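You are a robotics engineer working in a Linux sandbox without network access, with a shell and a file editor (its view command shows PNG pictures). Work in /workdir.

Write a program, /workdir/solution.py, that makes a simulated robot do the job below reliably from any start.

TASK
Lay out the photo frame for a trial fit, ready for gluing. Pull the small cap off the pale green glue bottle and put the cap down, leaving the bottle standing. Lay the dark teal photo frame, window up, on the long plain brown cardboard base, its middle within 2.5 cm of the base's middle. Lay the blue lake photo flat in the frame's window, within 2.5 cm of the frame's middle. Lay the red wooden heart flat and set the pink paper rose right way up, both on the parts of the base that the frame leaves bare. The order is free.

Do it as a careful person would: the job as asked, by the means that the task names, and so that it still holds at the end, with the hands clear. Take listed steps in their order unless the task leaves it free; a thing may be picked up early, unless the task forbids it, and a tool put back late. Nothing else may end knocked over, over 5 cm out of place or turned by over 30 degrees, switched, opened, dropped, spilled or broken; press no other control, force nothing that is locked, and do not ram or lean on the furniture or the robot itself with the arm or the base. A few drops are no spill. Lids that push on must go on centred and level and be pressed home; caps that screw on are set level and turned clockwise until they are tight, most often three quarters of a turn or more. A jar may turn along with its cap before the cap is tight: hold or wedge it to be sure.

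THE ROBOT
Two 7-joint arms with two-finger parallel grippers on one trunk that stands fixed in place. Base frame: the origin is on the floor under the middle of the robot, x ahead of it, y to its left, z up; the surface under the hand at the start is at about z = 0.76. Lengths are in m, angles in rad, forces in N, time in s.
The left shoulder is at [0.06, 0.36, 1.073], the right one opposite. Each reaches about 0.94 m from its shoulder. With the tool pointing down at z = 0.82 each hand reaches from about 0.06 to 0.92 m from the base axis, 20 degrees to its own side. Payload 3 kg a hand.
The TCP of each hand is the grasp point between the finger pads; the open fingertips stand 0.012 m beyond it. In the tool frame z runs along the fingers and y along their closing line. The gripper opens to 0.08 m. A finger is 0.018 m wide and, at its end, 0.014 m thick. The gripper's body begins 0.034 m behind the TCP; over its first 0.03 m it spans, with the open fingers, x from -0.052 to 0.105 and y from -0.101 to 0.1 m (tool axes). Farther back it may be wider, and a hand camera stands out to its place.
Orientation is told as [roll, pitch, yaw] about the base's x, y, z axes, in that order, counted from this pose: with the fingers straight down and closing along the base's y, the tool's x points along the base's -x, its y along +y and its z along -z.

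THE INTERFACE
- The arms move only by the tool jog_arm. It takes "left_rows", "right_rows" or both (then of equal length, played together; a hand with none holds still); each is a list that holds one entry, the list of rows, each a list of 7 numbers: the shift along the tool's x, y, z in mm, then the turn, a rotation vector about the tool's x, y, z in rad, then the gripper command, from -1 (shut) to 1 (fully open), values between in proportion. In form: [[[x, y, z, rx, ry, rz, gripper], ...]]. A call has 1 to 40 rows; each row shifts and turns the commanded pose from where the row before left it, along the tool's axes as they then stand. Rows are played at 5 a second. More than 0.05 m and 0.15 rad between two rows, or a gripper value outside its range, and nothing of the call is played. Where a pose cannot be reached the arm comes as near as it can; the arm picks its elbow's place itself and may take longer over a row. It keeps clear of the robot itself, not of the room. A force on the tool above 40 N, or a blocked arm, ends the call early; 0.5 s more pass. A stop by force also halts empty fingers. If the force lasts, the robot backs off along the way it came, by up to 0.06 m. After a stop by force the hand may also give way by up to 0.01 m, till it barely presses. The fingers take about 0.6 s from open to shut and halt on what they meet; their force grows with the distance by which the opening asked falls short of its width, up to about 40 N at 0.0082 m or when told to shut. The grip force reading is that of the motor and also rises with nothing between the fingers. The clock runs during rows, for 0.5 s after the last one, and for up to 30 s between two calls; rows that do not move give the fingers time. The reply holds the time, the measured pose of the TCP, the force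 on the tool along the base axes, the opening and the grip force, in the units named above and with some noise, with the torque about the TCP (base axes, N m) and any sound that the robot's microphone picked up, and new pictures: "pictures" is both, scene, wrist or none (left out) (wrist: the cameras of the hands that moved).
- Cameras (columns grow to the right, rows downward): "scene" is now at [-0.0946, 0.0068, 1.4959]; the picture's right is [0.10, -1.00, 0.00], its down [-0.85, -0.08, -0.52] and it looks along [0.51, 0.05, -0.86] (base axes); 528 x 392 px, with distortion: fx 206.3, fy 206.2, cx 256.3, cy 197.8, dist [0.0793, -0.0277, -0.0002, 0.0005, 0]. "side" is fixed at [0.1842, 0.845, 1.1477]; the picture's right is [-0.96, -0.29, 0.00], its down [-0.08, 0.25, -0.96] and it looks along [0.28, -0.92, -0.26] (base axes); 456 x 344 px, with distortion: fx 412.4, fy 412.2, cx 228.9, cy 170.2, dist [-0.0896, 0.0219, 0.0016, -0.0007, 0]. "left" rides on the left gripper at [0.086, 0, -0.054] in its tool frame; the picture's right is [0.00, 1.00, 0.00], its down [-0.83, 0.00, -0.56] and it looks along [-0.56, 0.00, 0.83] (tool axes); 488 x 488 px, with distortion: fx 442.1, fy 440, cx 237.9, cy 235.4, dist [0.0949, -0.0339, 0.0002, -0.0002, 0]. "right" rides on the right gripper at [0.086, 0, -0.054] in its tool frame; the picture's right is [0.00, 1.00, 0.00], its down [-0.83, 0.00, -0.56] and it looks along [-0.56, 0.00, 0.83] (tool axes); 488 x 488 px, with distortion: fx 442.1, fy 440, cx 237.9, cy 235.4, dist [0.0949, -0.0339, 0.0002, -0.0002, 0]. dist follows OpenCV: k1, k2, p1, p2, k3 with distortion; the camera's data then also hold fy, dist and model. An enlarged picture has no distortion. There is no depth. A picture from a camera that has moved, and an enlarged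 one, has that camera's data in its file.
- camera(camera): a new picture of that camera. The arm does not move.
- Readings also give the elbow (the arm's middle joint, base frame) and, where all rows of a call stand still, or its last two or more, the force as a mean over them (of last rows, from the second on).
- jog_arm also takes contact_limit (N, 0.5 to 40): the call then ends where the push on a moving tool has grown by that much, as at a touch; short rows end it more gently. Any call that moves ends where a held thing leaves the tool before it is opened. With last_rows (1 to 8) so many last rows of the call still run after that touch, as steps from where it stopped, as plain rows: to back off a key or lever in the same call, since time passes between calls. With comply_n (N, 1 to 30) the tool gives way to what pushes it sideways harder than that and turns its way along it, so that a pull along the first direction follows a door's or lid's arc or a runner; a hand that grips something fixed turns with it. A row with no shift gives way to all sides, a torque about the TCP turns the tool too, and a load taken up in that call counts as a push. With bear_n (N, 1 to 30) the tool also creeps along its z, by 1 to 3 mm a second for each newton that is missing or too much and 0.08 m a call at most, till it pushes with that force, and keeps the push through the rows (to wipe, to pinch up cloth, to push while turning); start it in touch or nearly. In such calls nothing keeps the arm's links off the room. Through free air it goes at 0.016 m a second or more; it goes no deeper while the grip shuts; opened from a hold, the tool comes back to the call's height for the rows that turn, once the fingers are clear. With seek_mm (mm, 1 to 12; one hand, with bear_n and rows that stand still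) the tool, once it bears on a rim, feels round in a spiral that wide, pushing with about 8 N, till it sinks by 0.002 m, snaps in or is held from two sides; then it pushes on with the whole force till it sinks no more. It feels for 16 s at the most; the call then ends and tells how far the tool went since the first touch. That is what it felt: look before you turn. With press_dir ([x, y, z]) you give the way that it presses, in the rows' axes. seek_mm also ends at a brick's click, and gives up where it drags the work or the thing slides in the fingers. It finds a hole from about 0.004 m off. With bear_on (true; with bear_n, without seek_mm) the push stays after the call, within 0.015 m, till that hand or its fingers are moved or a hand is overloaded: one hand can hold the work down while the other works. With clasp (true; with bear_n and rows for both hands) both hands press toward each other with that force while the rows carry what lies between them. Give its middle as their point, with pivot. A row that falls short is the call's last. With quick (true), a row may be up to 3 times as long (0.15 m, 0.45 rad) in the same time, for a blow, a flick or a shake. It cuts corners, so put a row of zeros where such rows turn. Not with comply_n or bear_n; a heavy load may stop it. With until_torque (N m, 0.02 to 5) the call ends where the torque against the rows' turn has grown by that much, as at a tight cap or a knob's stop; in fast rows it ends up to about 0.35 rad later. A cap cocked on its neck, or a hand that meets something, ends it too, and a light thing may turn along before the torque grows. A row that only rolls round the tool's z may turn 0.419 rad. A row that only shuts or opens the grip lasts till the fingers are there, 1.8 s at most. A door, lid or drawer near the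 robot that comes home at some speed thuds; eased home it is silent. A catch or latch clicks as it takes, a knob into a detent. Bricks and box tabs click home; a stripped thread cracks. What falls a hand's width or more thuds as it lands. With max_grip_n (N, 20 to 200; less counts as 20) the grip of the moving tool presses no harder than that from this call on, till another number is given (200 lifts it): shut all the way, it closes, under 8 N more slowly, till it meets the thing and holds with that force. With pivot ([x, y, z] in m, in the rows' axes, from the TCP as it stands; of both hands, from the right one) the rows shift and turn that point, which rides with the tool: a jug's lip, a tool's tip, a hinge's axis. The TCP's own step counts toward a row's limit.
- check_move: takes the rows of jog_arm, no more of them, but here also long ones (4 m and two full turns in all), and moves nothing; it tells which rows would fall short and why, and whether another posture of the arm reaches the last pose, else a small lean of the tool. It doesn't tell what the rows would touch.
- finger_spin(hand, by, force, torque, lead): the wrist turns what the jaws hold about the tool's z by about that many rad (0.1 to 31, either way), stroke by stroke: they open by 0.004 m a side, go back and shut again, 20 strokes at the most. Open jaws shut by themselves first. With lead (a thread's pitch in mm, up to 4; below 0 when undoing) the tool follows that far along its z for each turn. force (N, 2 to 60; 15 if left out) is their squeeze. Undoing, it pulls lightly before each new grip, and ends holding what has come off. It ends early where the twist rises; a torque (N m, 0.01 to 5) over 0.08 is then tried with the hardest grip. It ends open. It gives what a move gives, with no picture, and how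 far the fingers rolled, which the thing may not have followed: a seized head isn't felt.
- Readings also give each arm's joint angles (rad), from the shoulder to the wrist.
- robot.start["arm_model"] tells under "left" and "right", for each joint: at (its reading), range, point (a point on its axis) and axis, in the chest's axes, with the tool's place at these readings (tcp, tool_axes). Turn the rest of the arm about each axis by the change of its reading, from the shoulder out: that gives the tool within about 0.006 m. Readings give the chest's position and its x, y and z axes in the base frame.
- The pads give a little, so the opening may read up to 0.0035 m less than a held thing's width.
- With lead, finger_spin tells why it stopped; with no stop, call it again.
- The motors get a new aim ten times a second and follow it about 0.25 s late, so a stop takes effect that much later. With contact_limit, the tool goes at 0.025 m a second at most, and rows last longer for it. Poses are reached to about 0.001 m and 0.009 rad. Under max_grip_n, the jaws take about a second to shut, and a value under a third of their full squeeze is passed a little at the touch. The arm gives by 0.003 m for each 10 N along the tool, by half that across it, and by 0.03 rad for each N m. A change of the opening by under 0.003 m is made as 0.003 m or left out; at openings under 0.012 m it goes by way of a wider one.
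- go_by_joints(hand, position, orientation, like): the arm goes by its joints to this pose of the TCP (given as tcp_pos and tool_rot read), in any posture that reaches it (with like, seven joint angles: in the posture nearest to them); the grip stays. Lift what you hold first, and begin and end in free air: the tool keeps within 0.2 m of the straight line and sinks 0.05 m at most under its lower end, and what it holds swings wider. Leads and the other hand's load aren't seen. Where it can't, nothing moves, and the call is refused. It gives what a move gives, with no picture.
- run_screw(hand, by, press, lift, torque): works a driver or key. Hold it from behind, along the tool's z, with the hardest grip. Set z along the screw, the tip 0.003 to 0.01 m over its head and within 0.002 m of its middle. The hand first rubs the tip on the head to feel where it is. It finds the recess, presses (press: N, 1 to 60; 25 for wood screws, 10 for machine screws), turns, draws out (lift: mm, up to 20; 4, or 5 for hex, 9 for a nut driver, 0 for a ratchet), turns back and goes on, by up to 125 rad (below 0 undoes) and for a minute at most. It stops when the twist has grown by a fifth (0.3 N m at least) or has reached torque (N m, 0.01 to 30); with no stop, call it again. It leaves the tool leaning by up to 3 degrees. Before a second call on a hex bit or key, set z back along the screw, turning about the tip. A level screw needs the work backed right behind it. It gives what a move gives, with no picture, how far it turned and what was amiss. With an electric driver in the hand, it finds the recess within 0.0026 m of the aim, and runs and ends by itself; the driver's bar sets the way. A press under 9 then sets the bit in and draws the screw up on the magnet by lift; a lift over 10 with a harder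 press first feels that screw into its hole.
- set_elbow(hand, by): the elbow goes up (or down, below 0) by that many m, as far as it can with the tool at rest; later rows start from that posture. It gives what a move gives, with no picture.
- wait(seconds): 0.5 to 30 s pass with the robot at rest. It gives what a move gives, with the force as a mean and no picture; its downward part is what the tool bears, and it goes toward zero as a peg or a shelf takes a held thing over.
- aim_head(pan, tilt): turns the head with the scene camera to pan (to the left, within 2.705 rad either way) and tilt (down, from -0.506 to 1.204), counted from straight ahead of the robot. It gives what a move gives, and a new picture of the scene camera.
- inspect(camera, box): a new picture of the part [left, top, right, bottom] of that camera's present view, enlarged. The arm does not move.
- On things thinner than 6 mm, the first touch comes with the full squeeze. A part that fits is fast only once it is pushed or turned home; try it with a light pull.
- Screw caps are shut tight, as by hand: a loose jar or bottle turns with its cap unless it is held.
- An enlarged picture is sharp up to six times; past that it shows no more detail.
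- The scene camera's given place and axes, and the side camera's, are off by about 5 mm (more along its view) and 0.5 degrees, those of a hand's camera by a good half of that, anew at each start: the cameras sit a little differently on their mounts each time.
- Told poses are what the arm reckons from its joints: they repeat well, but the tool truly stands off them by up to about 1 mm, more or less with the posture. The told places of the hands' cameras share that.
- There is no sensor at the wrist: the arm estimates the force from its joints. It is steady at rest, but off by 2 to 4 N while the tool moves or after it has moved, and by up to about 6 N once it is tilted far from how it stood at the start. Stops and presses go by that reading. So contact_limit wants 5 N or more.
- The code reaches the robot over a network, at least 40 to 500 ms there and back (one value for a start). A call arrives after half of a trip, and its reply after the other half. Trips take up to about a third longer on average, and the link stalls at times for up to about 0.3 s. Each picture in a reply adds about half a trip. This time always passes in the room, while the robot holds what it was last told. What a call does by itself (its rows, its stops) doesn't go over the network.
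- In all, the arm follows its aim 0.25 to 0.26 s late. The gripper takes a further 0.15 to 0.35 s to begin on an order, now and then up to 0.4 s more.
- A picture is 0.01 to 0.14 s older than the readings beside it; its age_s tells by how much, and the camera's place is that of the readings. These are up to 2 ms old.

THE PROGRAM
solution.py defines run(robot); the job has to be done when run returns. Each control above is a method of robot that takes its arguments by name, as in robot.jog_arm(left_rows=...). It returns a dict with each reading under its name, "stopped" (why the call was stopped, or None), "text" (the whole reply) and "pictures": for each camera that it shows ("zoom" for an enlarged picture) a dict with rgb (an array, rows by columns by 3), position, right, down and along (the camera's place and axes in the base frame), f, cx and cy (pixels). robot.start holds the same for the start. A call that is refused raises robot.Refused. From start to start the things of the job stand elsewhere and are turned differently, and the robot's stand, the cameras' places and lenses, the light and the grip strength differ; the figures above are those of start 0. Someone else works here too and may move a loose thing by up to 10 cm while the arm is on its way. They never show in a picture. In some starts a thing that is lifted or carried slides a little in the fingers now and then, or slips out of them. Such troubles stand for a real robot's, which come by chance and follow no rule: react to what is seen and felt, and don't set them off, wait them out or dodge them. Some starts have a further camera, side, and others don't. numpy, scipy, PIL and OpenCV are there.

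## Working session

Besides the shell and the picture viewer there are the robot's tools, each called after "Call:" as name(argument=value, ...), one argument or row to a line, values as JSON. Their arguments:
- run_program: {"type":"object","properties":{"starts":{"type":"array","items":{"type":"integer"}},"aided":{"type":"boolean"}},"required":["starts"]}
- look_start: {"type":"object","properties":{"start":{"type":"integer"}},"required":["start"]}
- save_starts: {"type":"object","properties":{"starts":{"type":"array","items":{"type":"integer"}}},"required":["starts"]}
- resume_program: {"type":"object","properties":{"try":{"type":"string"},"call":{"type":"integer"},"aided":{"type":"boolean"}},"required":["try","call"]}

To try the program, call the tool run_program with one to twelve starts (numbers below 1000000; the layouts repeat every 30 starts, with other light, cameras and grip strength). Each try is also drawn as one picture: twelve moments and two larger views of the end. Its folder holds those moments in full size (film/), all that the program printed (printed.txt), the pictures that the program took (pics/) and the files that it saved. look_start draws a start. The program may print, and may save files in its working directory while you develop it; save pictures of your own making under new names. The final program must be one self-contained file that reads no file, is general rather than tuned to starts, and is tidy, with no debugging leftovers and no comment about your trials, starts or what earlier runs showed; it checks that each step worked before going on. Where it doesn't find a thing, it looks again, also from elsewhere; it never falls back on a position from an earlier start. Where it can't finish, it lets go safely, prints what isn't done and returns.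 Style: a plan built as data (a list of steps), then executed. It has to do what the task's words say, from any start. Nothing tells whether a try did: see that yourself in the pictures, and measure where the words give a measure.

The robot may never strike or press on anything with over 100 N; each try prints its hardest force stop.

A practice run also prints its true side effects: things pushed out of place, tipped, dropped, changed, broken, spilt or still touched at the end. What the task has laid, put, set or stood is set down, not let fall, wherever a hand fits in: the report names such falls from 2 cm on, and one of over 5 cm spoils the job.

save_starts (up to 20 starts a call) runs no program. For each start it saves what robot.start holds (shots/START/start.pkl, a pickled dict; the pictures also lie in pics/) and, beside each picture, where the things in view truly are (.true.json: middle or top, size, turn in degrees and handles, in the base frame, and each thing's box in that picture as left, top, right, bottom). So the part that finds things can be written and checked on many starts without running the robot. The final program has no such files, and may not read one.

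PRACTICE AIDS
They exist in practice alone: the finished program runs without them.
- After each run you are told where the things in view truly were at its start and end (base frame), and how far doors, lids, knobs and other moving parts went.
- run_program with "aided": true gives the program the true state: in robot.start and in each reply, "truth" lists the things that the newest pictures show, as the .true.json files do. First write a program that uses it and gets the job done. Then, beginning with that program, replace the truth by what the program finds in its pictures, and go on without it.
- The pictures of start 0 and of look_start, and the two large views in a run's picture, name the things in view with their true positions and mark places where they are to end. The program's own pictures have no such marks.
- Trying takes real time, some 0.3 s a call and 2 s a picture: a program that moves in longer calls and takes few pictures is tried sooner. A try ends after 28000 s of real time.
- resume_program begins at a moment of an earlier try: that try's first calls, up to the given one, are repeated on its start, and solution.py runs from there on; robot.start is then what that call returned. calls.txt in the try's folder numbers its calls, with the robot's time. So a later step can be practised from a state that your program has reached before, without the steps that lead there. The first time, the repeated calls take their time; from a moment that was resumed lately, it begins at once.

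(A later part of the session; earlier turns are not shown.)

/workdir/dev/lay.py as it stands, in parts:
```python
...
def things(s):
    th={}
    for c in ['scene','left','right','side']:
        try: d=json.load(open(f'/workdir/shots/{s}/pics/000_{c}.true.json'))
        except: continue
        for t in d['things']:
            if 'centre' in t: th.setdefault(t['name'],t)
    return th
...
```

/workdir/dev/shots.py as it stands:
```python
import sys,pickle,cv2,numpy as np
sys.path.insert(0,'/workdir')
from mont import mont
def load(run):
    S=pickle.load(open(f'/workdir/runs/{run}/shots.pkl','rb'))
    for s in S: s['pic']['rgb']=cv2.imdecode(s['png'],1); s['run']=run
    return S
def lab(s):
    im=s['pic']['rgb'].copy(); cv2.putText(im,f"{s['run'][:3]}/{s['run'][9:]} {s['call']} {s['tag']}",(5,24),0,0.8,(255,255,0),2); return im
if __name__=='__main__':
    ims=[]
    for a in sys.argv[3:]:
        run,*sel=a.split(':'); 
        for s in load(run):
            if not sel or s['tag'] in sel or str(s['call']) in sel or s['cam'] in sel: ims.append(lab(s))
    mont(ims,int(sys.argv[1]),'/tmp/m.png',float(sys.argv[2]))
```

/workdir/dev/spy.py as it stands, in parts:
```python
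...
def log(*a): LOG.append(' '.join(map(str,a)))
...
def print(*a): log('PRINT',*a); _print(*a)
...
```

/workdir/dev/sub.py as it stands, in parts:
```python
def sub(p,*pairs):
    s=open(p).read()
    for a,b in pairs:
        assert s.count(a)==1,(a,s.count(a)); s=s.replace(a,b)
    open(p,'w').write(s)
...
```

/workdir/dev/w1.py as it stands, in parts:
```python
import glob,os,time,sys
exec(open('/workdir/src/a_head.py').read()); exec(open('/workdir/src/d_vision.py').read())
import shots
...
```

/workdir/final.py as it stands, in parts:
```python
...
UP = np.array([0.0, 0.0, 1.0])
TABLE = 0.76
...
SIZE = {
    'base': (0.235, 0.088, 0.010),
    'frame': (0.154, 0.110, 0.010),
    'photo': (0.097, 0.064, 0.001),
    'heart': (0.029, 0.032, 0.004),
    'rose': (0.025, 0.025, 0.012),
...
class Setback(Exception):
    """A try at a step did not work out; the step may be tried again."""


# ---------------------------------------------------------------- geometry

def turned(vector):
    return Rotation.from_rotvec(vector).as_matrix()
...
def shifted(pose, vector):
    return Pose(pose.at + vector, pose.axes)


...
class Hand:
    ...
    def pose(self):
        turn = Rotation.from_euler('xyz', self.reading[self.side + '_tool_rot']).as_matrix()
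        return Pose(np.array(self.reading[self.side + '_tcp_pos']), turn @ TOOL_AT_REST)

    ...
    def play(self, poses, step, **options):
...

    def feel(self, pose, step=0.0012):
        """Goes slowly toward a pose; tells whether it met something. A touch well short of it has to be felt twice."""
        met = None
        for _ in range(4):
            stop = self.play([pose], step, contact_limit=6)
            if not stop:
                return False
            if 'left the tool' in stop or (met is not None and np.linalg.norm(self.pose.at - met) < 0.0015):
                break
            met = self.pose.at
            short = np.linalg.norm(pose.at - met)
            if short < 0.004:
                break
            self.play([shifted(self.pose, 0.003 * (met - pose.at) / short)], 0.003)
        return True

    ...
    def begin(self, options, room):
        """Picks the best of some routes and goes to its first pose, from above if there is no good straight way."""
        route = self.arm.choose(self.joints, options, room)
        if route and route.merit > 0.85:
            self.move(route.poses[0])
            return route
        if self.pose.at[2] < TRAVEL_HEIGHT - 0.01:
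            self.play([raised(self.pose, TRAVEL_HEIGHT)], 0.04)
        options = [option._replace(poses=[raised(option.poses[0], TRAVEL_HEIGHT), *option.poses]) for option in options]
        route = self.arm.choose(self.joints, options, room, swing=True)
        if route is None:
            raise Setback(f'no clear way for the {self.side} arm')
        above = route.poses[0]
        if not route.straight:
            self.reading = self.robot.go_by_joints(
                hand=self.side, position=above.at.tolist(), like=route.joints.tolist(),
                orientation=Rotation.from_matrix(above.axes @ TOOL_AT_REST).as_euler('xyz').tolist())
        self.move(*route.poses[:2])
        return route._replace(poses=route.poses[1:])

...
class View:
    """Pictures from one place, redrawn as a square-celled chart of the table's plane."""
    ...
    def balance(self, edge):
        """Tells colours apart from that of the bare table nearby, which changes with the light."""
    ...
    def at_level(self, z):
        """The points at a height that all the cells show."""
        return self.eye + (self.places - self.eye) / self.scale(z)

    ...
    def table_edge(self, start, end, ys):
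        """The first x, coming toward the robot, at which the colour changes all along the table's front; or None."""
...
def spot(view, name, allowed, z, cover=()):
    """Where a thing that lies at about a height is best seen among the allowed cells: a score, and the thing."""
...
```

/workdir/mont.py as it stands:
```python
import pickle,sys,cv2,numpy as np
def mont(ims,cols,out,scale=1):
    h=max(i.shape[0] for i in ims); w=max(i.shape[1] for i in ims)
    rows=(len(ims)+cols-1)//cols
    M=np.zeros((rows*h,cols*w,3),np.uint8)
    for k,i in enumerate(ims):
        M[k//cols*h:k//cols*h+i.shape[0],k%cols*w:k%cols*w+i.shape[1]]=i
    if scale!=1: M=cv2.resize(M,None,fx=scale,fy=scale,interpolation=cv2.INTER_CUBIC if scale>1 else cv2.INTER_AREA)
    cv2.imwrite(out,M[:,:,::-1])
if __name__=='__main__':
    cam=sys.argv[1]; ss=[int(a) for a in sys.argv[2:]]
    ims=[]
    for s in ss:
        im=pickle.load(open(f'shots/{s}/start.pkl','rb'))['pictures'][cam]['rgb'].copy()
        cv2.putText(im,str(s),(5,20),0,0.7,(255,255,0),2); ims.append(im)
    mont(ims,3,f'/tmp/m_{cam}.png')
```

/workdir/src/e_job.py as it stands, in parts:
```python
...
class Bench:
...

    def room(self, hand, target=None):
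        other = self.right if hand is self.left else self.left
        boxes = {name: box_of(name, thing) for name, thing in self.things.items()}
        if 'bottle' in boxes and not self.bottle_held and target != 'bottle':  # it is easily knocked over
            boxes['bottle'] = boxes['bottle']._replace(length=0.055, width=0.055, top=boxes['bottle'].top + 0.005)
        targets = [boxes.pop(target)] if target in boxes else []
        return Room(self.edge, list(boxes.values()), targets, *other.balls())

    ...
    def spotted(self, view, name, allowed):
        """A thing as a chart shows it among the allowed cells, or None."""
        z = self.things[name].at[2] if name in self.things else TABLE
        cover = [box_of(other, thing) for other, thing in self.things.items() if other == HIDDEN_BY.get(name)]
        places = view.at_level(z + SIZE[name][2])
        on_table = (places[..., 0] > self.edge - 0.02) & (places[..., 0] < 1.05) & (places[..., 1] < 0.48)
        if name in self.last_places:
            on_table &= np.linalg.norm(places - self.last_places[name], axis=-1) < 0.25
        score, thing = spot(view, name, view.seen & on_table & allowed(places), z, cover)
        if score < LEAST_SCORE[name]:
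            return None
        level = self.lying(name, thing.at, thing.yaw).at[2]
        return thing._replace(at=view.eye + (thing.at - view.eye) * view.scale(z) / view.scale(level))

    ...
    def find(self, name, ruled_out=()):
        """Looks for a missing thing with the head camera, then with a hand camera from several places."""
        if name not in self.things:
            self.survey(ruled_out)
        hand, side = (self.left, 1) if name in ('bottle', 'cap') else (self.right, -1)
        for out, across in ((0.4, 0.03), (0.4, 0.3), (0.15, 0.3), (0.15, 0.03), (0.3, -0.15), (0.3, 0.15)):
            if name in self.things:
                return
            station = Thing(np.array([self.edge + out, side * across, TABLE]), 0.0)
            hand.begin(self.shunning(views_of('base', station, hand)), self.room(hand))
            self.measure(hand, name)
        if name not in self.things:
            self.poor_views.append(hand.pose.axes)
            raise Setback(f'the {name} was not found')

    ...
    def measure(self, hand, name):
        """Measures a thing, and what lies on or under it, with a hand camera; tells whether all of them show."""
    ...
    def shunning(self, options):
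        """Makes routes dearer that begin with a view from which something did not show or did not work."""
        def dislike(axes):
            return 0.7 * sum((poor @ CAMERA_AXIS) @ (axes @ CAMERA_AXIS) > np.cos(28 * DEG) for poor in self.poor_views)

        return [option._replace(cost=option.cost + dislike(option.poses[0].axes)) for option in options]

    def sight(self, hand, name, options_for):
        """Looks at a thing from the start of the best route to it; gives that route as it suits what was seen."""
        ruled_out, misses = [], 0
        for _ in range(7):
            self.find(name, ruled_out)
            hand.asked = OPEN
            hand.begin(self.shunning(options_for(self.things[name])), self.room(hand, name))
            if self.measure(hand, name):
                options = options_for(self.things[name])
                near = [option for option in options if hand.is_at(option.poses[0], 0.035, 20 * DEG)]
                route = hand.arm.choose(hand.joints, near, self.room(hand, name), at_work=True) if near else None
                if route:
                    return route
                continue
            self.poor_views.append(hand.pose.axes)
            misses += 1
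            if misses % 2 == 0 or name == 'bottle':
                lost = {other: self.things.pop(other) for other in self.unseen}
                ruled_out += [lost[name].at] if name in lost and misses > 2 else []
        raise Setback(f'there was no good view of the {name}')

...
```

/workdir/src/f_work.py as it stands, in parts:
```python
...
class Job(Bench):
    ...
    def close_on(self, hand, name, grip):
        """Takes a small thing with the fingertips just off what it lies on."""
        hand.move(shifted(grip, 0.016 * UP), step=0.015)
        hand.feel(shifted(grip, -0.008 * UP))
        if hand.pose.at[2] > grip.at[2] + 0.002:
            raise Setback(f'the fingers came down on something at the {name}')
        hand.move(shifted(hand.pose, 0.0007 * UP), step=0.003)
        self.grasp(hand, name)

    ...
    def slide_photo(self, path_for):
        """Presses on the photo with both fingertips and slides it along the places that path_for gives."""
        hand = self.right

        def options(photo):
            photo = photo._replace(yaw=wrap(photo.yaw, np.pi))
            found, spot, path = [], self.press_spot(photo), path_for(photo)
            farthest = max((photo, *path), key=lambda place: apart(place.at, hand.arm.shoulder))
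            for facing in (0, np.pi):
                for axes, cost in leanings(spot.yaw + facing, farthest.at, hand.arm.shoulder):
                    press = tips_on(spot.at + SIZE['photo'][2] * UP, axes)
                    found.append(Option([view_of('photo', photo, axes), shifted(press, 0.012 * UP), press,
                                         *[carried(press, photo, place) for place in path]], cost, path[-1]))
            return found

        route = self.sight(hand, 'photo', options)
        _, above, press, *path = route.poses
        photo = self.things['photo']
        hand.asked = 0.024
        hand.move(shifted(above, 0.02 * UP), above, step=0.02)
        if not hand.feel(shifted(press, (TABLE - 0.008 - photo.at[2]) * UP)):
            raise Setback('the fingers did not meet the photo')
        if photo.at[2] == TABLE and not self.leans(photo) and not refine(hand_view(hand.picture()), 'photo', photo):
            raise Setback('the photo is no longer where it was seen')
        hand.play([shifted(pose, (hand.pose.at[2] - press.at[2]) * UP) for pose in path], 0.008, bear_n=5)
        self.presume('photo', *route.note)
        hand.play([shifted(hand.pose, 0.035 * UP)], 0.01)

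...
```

View /tmp/m.png

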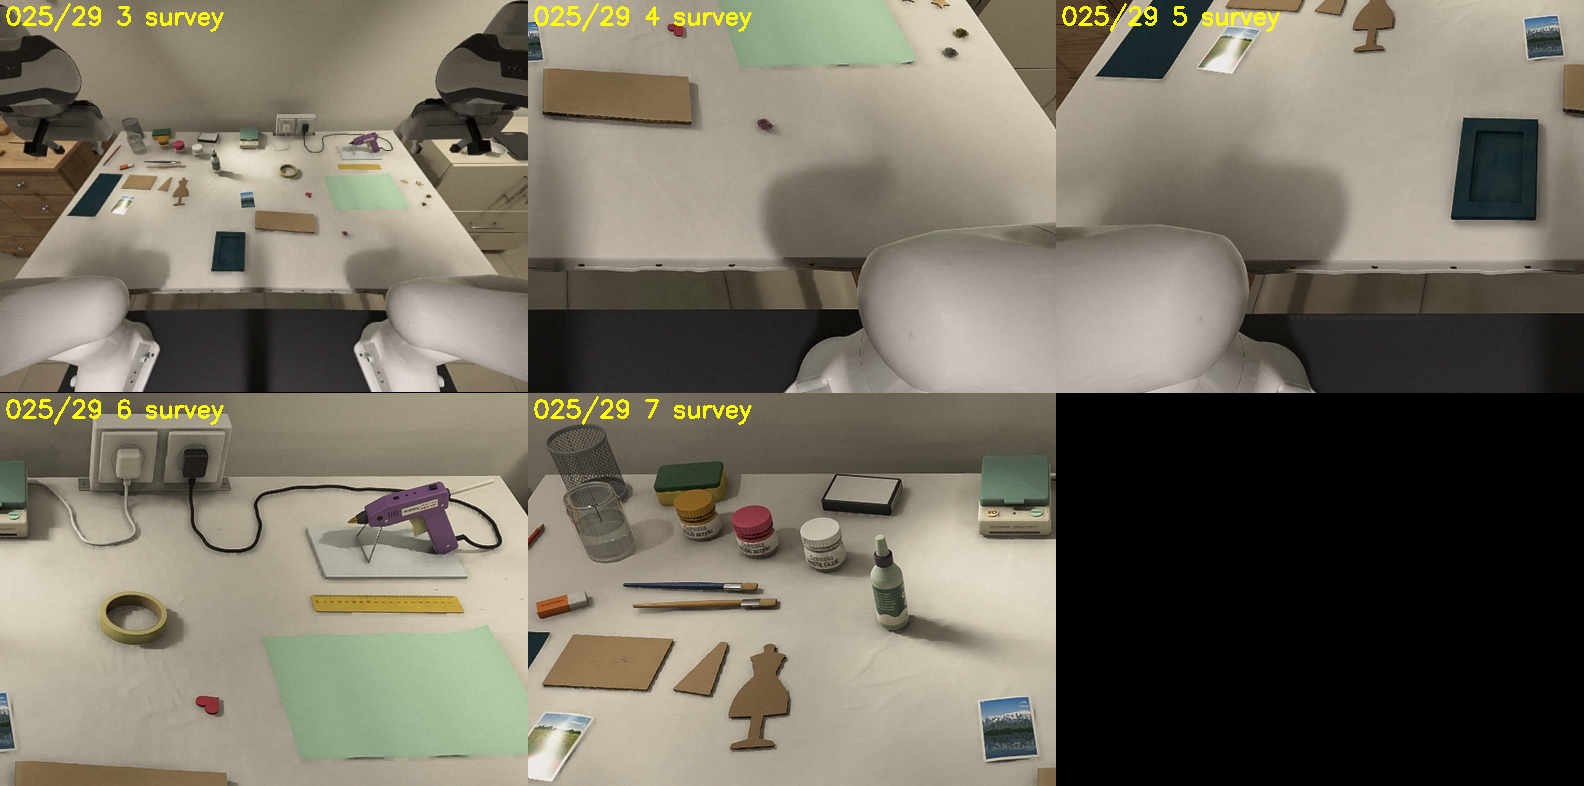

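```bash
cd /workdir/dev; ls; cat > surv2.py <<'EOF'
import sys,glob,pickle,cv2,numpy as np,importlib.util
spec=importlib.util.spec_from_file_location('S','/workdir/final.py'); S=importlib.util.module_from_spec(spec); spec.loader.exec_module(S)
import shots
runs=sorted(p.split('/')[-2] for p in glob.glob('/workdir/runs/*/shots.pkl'))
seen=set()
for run in runs[::-1]:
    st=run.split('start')[1]
    if st in seen: continue
    try: sh=[s for s in shots.load(run) if s['cam']=='zoom'][:4]
    except Exception as e: continue
    if len(sh)<4 or not sh[0].get('truth') or not sh[-1]['truth'].get('rose'): continue
    seen.add(st)
    view=S.View([s['pic'] for s in sh],[0.7,0],1.25,0.002); edge=view.table_edge(0.6,0.14,np.linspace(-.3,.3,61)); view.balance(edge)
    out=[]
    for name in('heart','rose','bottle'):
        T=sh[-1]['truth'][name][0]; P=view.at_level(S.TABLE+S.SIZE[name][2])
        ok=view.seen&(P[...,0]>edge-0.02)&(P[...,0]<1.05)&(P[...,1]<0.48)
        near=np.linalg.norm((P-T)[...,:2],axis=-1)<0.05
        a=S.spot(view,name,ok&near,S.TABLE); b=S.spot(view,name,ok&~near,S.TABLE)
        out.append(f'{name} {a[0]:.2f}'+(f' FALSE {b[0]:.2f} {np.round(b[1].at[:2],2)}' if b[0]>0.3 else ''))
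    print(run,round(edge,2),*out)
EOF
python3 surv2.py
```

```text
aided.py
chaos.py
e1.py
e2.py
e3.py
e4.py
e5.py
e6.py
e7.py
e8.py
e9.py
exp_bottle.py
exp_cap.py
exp_cap2.py
kin0.py
lay.py
mk.sh
mk2.sh
mka.sh
mkchaos.py
mm.py
mock.py
p.py
plan0.py
plan1.py
plan2.py
rect.py
shots.py
spy.py
stats.py
sub.py
v0.py
v1.py
v2.py
v3.py
w1.py
w2.py
xlib.py
025_start47 0.37 heart 0.93 rose 0.78 FALSE 0.34 [1.05 0.3 ] bottle 0.00 FALSE 0.84 [0.9  0.11]
025_start42 0.37 heart 0.93 rose 0.65 bottle 0.42 FALSE 0.50 [0.83 0.03]
025_start38 0.26 heart 0.90 rose 0.72 bottle 0.26 FALSE 0.62 [0.76 0.18]
025_start36 0.42 heart 0.93 rose 0.76 bottle 0.41 FALSE 0.48 [0.75 0.29]
025_start35 0.42 heart 0.97 rose 0.65 bottle 0.77
025_start34 0.37 heart 0.90 rose 0.72 FALSE 0.36 [1.05 0.34] bottle 0.36
025_start33 0.37 heart 0.93 rose 0.76 bottle 0.54
025_start32 0.38 heart 0.93 rose 0.81 bottle 0.73
025_start31 0.22 heart 0.96 rose 0.62 bottle 0.67
025_start29 0.23 heart 0.93 rose 0.70 FALSE 0.87 [ 1.02 -0.61] bottle 0.82 FALSE 0.31 [ 0.83 -0.54]
025_start18 0.41 heart 0.87 rose 0.72 bottle 0.36 FALSE 0.46 [ 0.73 -0.01]
025_start10 0.37 heart 0.92 rose 0.71 bottle 0.62
024_start28 0.36 heart 0.87 rose 0.72 bottle 0.27 FALSE 0.50 [0.66 0.36]
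024_start27 0.41 heart 0.89 rose 0.78 bottle 0.59
024_start2 0.37 heart 0.93 rose 0.84 bottle 0.46 FALSE 0.41 [0.85 0.04]
024_start0 0.22 heart 0.90 rose 0.66 bottle 0.46
023_start3 0.36 heart 0.93 rose 0.72 bottle 0.55
023_start26 0.22 heart 0.89 rose 0.72 bottle 0.62
023_start16 0.39 heart 0.94 rose 0.79 bottle 0.82
023_start14 0.32 heart 0.96 rose 0.65 FALSE 0.37 [1.01 0.29] bottle 0.52
023_start1 0.22 heart 0.96 rose 0.72 bottle 0.67
022_start7 0.42 heart 0.89 rose 0.78 bottle 0.82
022_start5 0.41 heart 0.97 rose 0.72 bottle 0.00 FALSE 0.52 [0.67 0.16]
022_start25 0.33 heart 0.93 rose 0.72 FALSE 0.36 [1.03 0.29] bottle 0.95
022_start24 0.27 heart 0.91 FALSE 0.32 [1.03 0.27] rose 0.66 bottle 0.56
022_start21 0.41 heart 0.87 rose 0.64 bottle 0.00 FALSE 0.67 [0.76 0.31]
022_start20 0.41 heart 0.90 rose 0.66 bottle 0.00 FALSE 0.72 [0.84 0.11]
022_start15 0.42 heart 0.90 rose 0.72 bottle 0.84
022_start13 0.27 heart 0.93 FALSE 0.35 [1.04 0.37] rose 0.79 FALSE 0.39 [0.67 0.25] bottle 0.06 FALSE 0.30 [ 0.93 -0.53]
020_start9 0.37 heart 0.93 rose 0.72 bottle 0.67
020_start8 0.27 heart 0.87 rose 0.73 bottle 0.00 FALSE 0.56 [0.77 0.17]
020_start6 0.42 heart 0.91 rose 0.78 bottle 0.81
020_start4 0.36 heart 0.88 rose 0.77 bottle 0.62
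020_start11 0.32 heart 0.93 rose 0.73 FALSE 0.31 [1.03 0.29] bottle 0.67
015_start54 0.27 heart 0.93 rose 0.74 bottle 0.00 FALSE 0.56 [0.78 0.11]
015_start51 0.42 heart 0.90 rose 0.72 bottle 0.15 FALSE 0.60 [0.77 0.3 ]
015_start50 0.42 heart 0.93 rose 0.72 bottle 0.62
015_start48 0.44 heart 0.87 rose 0.72 bottle 0.67
015_start46 0.38 heart 0.90 rose 0.74 bottle 0.79
015_start45 0.44 heart 0.88 rose 0.79 bottle 0.90
015_start44 0.33 heart 0.93 rose 0.77 FALSE 0.40 [1.03 0.29] bottle 0.79
015_start43 0.26 heart 0.87 FALSE 0.40 [1.04 0.37] rose 0.72 FALSE 0.36 [0.98 0.35] bottle 0.91
015_start41 0.31 heart 0.87 rose 0.68 FALSE 0.35 [1.01 0.28] bottle 0.00 FALSE 0.57 [ 0.81 -0.01]
015_start40 0.37 heart 0.93 rose 0.68 bottle 0.36
015_start39 0.37 heart 0.93 rose 0.72 bottle 0.67
015_start37 0.43 heart 0.90 rose 0.68 bottle 0.77
014_start12 0.38 heart 0.93 rose 0.64 bottle 0.52
```

```bash
cd /workdir; cat > /tmp/ed.py <<'EOF'
import sys; sys.path.insert(0,'/workdir/dev')
from sub import *
sub('/workdir/src/e_job.py',
("""        on_table = (places[..., 0] > self.edge - 0.02) & (places[..., 0] < 1.05) & (places[..., 1] < 0.48)
""","""        reach = np.linalg.norm((places - self.hand_for(name).arm.shoulder)[..., :2], axis=-1)
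        on_table = (places[..., 0] > self.edge - 0.02) & (places[..., 1] < 0.48) & (reach < 0.96)
"""),
("""    def room(self, hand, target=None):""","""    def hand_for(self, name):
        return self.left if name in ('bottle', 'cap') else self.right

    def room(self, hand, target=None):"""),
("""        hand, side = (self.left, 1) if name in ('bottle', 'cap') else (self.right, -1)
""","""        hand = self.hand_for(name)
        side = np.sign(hand.arm.shoulder[1])
"""),
("""            hand.begin(self.shunning(options_for(self.things[name])), self.room(hand, name))
            if self.measure(hand, name):
""","""            try:
                hand.begin(self.shunning(options_for(self.things[name])), self.room(hand, name))
            except NoWay:
                if name in self.last_places:
                    raise
                ruled_out.append(self.things.pop(name).at)  # seen from afar only, it may be something else
                continue
            if self.measure(hand, name):
"""),
)
sub('/workdir/src/a_head.py',
('''    """A try at a step did not work out; the step may be tried again."""
''','''    """A try at a step did not work out; the step may be tried again."""


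class NoWay(Setback):
    """An arm has no clear way to where it is wanted."""
'''))
sub('/workdir/src/c_hand.py',
("raise Setback(f'no clear way","raise NoWay(f'no clear way"),
('''    def feel(self, pose, step=0.0012):
        """Goes slowly toward a pose; tells whether it met something. A touch well short of it has to be felt twice."""
        met = None
        for _ in range(4):
            stop = self.play([pose], step, contact_limit=6)
''','''    def feel(self, pose, step=0.0012, deeper=0.0):
        """Goes slowly to a pose, or that much deeper; tells whether it met something. An early touch is felt twice."""
        met = None
        for _ in range(4):
            stop = self.play([shifted(pose, -deeper * UP)], step, contact_limit=6)
'''),
("""            if short < 0.004:
                break
""","""            if short < 0.004 or (deeper and met[2] < pose.at[2]):
                break
"""))
sub('/workdir/src/f_work.py',
("hand.feel(shifted(grip, -0.008 * UP))","hand.feel(grip, step=0.001, deeper=0.008)"),
("if not hand.feel(shifted(press, (TABLE - 0.008 - photo.at[2]) * UP)):","if not hand.feel(press, step=0.001, deeper=photo.at[2] - TABLE + 0.008):"),
)
EOF
python3 /tmp/ed.py; sh dev/mka.sh; awk 'length>120' final.py; sh dev/mk2.sh 0 12; grep -h "40 N" runs/02[0-5]*/log.txt | cut -c1-100; python3 - <<'EOF'
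import glob,re
# rows at which first touches came, and whether forces were left
n=0
for f in sorted(glob.glob('/workdir/runs/025*/log.txt')):
    L=open(f).read().splitlines()
    print(f.split('/')[-2],sum('changed by as much' in l for l in L))
EOF
```

```text
12 runs: sim 288.25 calls 196 swings 5.08333 at limit 1
 see 234 base 0.40 NONE 
  138 t=259.3 jog r n=21 p=[0.4978, -0.2541, 0.772] F=[0.2, 0.0, 2.1] op=0.0428 stopped in row 17 (r
  90 t=114.7 jog r n=9 p=[0.4119, -0.3636, 0.7726] F=[-1.6, 0.0, -0.6] op=0.0425 stopped in row 5 (r
  181 t=343.1 jog r n=9 p=[0.5175, -0.3001, 0.7725] F=[0.4, 0.6, -0.3] op=0.0428 stopped in row 5 (r
  173 t=294.8 jog r n=9 p=[0.413, -0.3828, 0.773] F=[-1.0, -0.2, 1.8] op=0.043 stopped in row 5 (rig
025_start10 8
025_start18 11
025_start29 5
025_start31 7
025_start32 9
025_start33 17
025_start34 13
025_start35 8
025_start36 11
025_start38 13
025_start42 5
025_start47 10
```

```bash
cd /workdir; grep -B14 -A12 "caught on something" runs/025_start34/log.txt | cut -c1-220; grep -B12 -A12 "held thing left" runs/025_start18/log.txt | head -30| cut -c1-170
```

```text
STEP lay the heart on the base 143
  144 t=264.2 jog r n=1 p=[0.6325, -0.2175, 0.9699] F=[-1.1, 0.2, -0.8] op=0.08 
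  145 t=268.4 jog r n=9 p=[0.8458, -0.2852, 0.8533] F=[-0.8, 0.2, -0.6] op=0.08 
 see 146 heart 0.88 [ 0.8727 -0.2854  0.76  ] 84.0 err [0.7 2.6 0. ] -2.0 
  147 t=270.5 jog r n=3 p=[0.8454, -0.2847, 0.9695] F=[-0.9, 0.0, 0.6] op=0.08 
  148 t=276.8 jog r n=20 p=[0.8576, -0.2659, 0.8549] F=[0.6, 0.0, 1.0] op=0.08 
 see 149 heart 0.88 [ 0.8716 -0.2848  0.76  ] 87.0 err [-0.4  3.2  0. ] 1.0 
  150 t=279.1 jog r n=4 p=[0.8744, -0.2822, 0.8006] F=[1.2, -0.2, 1.4] op=0.0499 
  151 t=280.1 jog r n=1 p=[0.8746, -0.2823, 0.7921] F=[0.9, 0.2, 0.4] op=0.0499 
  152 t=284.3 jog r n=21 p=[0.8746, -0.2818, 0.7751] F=[0.1, -0.2, 2.2] op=0.0499 stopped in row 17 (right hand): the force on the tool changed by as much as was asked; the commanded pose now lies on the row's line, as f
  153 t=285.5 jog r n=2 p=[0.8741, -0.2819, 0.7776] F=[-0.8, 0.4, 1.2] op=0.0499 
  154 t=287.9 jog r n=9 p=[0.8745, -0.282, 0.7751] F=[-0.5, -0.4, 1.3] op=0.0499 stopped in row 8 (right hand): the force on the tool changed by as much as was asked; the commanded pose now lies on the row's line, as far
  155 t=288.9 jog r n=1 p=[0.8747, -0.2822, 0.7751] F=[0.0, -0.2, 0.7] op=0.0499 
  156 t=291.8 jog r n=4 p=[0.8746, -0.2812, 0.7788] F=[0.5, -0.5, 2.3] op=0.0009 stopped in row 1 (right hand): the held thing left the tool; the commanded pose is now the measured one
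PRINT Trying to lay the heart on the base: the fingers caught on something at the heart.
  157 t=293.5 jog r n=4 p=[0.8748, -0.2814, 0.7788] F=[0.8, -0.7, 1.0] op=0.0009 
  158 t=295.1 jog r n=2 p=[0.8747, -0.2814, 0.7788] F=[1.0, -0.6, 1.1] op=0.0208 
  159 t=298.6 jog r n=13 p=[0.8666, -0.2724, 0.9694] F=[0.8, -0.2, 0.0] op=0.0208 
  160 t=301.6 jog r n=4 p=[0.8555, -0.2664, 0.8554] F=[-1.1, -1.3, 1.8] op=0.08 
 see 161 heart 0.87 [ 0.8812 -0.2848  0.76  ] 87.0 err [-0.8  3.2  0. ] 0.0 
  162 t=304.0 jog r n=5 p=[0.883, -0.2813, 0.8009] F=[0.4, 0.4, 1.4] op=0.0499 
  163 t=305.1 jog r n=1 p=[0.8842, -0.2818, 0.7915] F=[0.2, -0.2, 0.6] op=0.0499 
  164 t=309.4 jog r n=20 p=[0.8846, -0.2818, 0.7748] F=[-0.3, -0.8, 1.8] op=0.0499 stopped in row 17 (right hand): the force on the tool changed by as much as was asked; the commanded pose now lies on the row's line, as 
  165 t=310.4 jog r n=1 p=[0.8842, -0.2813, 0.7773] F=[0.5, -0.8, 0.2] op=0.0499 
  166 t=312.4 jog r n=9 p=[0.8848, -0.2821, 0.7751] F=[0.8, -0.9, 2.3] op=0.0499 stopped in row 6 (right hand): the force on the tool changed by as much as was asked; the commanded pose now lies on the row's line, as far
  167 t=313.5 jog r n=1 p=[0.8848, -0.2819, 0.7751] F=[0.5, -0.2, 2.0] op=0.0499 
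  168 t=316.4 jog r n=4 p=[0.8847, -0.2818, 0.7752] F=[0.1, -0.4, 1.8] op=0.0264 
  156 t=290.1 jog r n=8 p=[0.8703, -0.3725, 0.8569] F=[2.0, 2.9, 0.6] op=0.0797 
 see 157 heart 0.90 [ 0.8681 -0.3707  0.76  ] 339.0 err [0.1 0.3 0. ] -3.0 
  158 t=292.4 jog r n=3 p=[0.8704, -0.3715, 0.9702] F=[3.0, 2.4, 0.4] op=0.0797 
  159 t=298.5 jog r n=18 p=[0.8362, -0.3856, 0.8521] F=[1.7, 4.6, 2.2] op=0.0797 
 see 160 heart 0.97 [ 0.8691 -0.3719  0.76  ] 345.0 err [ 1.1 -0.9  0. ] 3.0 
  161 t=301.1 jog r n=5 p=[0.8699, -0.3756, 0.7994] F=[3.2, 2.0, 0.8] op=0.0496 
  162 t=302.2 jog r n=1 p=[0.8699, -0.3763, 0.7915] F=[2.5, 1.3, 0.7] op=0.0496 
  163 t=306.8 jog r n=21 p=[0.8692, -0.3771, 0.7734] F=[2.5, 0.1, 1.1] op=0.0496 stopped in row 18 (right hand): the force on the tool changed by as much as was asked; th
  164 t=308.1 jog r n=2 p=[0.8687, -0.3769, 0.7758] F=[2.5, 0.0, 0.3] op=0.0496 
  165 t=310.4 jog r n=8 p=[0.8692, -0.3773, 0.7736] F=[2.7, 0.2, 0.5] op=0.0496 stopped in row 7 (right hand): the force on the tool changed by as much as was asked; the 
  166 t=311.6 jog r n=1 p=[0.8693, -0.3772, 0.7736] F=[2.6, 0.2, 0.5] op=0.0496 
  167 t=314.4 jog r n=4 p=[0.8692, -0.3768, 0.774] F=[3.3, -0.4, 0.3] op=0.0266 
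  168 t=319.2 jog r n=21 p=[0.7249, -0.2132, 0.8042] F=[2.2, 3.6, -0.7] op=0.0 stopped in row 18 (right hand): the held thing left the tool; the commanded pose is now the
PRINT Trying to lay the heart on the base: the right hand did not get there: stopped in row 18 (right hand): the held thing left the tool; the commanded pose is now the m
  169 t=320.9 jog r n=4 p=[0.7248, -0.2129, 0.8044] F=[2.2, 3.8, -0.8] op=0.0 
  170 t=322.6 jog r n=2 p=[0.7248, -0.2129, 0.8044] F=[2.2, 3.8, -0.8] op=0.0198 
  171 t=326.4 jog r n=13 p=[0.7232, -0.2197, 0.9699] F=[2.6, 2.1, -0.6] op=0.0198 
  172 t=328.6 jog r n=5 p=[0.6808, -0.3775, 1.0087] F=[1.7, 3.1, -0.2] op=0.08 
 see 173 frame 0.60 [ 0.6816 -0.259   0.77  ] -6.9 err [-1.4  1.   0. ] -0.9 
 see 173 base 0.72 [ 0.6797 -0.2587  0.76  ] 85.0 err [0.7 3.3 0. ] -0.0 
 see 173 heart 0.96 [ 0.7412 -0.225   0.78  ] 36.0 err [ 1.2  1.  -1. ] 2.0 
  174 t=331.5 jog r n=5 p=[0.7389, -0.2395, 0.8768] F=[0.4, 2.2, -0.4] op=0.08 
 see 175 heart 0.93 [ 0.7414 -0.2251  0.78  ] 39.0 err [ 1.4  0.9 -1. ] 5.0 
  176 t=334.1 jog r n=5 p=[0.746, -0.2271, 0.8175] F=[2.7, 3.1, 1.5] op=0.0499 
  177 t=335.2 jog r n=1 p=[0.7446, -0.2261, 0.8096] F=[3.4, 1.3, 1.0] op=0.0499 
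  178 t=339.9 jog r n=21 p=[0.7451, -0.2269, 0.7926] F=[1.9, 2.3, 2.5] op=0.0499 stopped in row 18 (right hand): the force on the tool changed by as much as was asked; th
```

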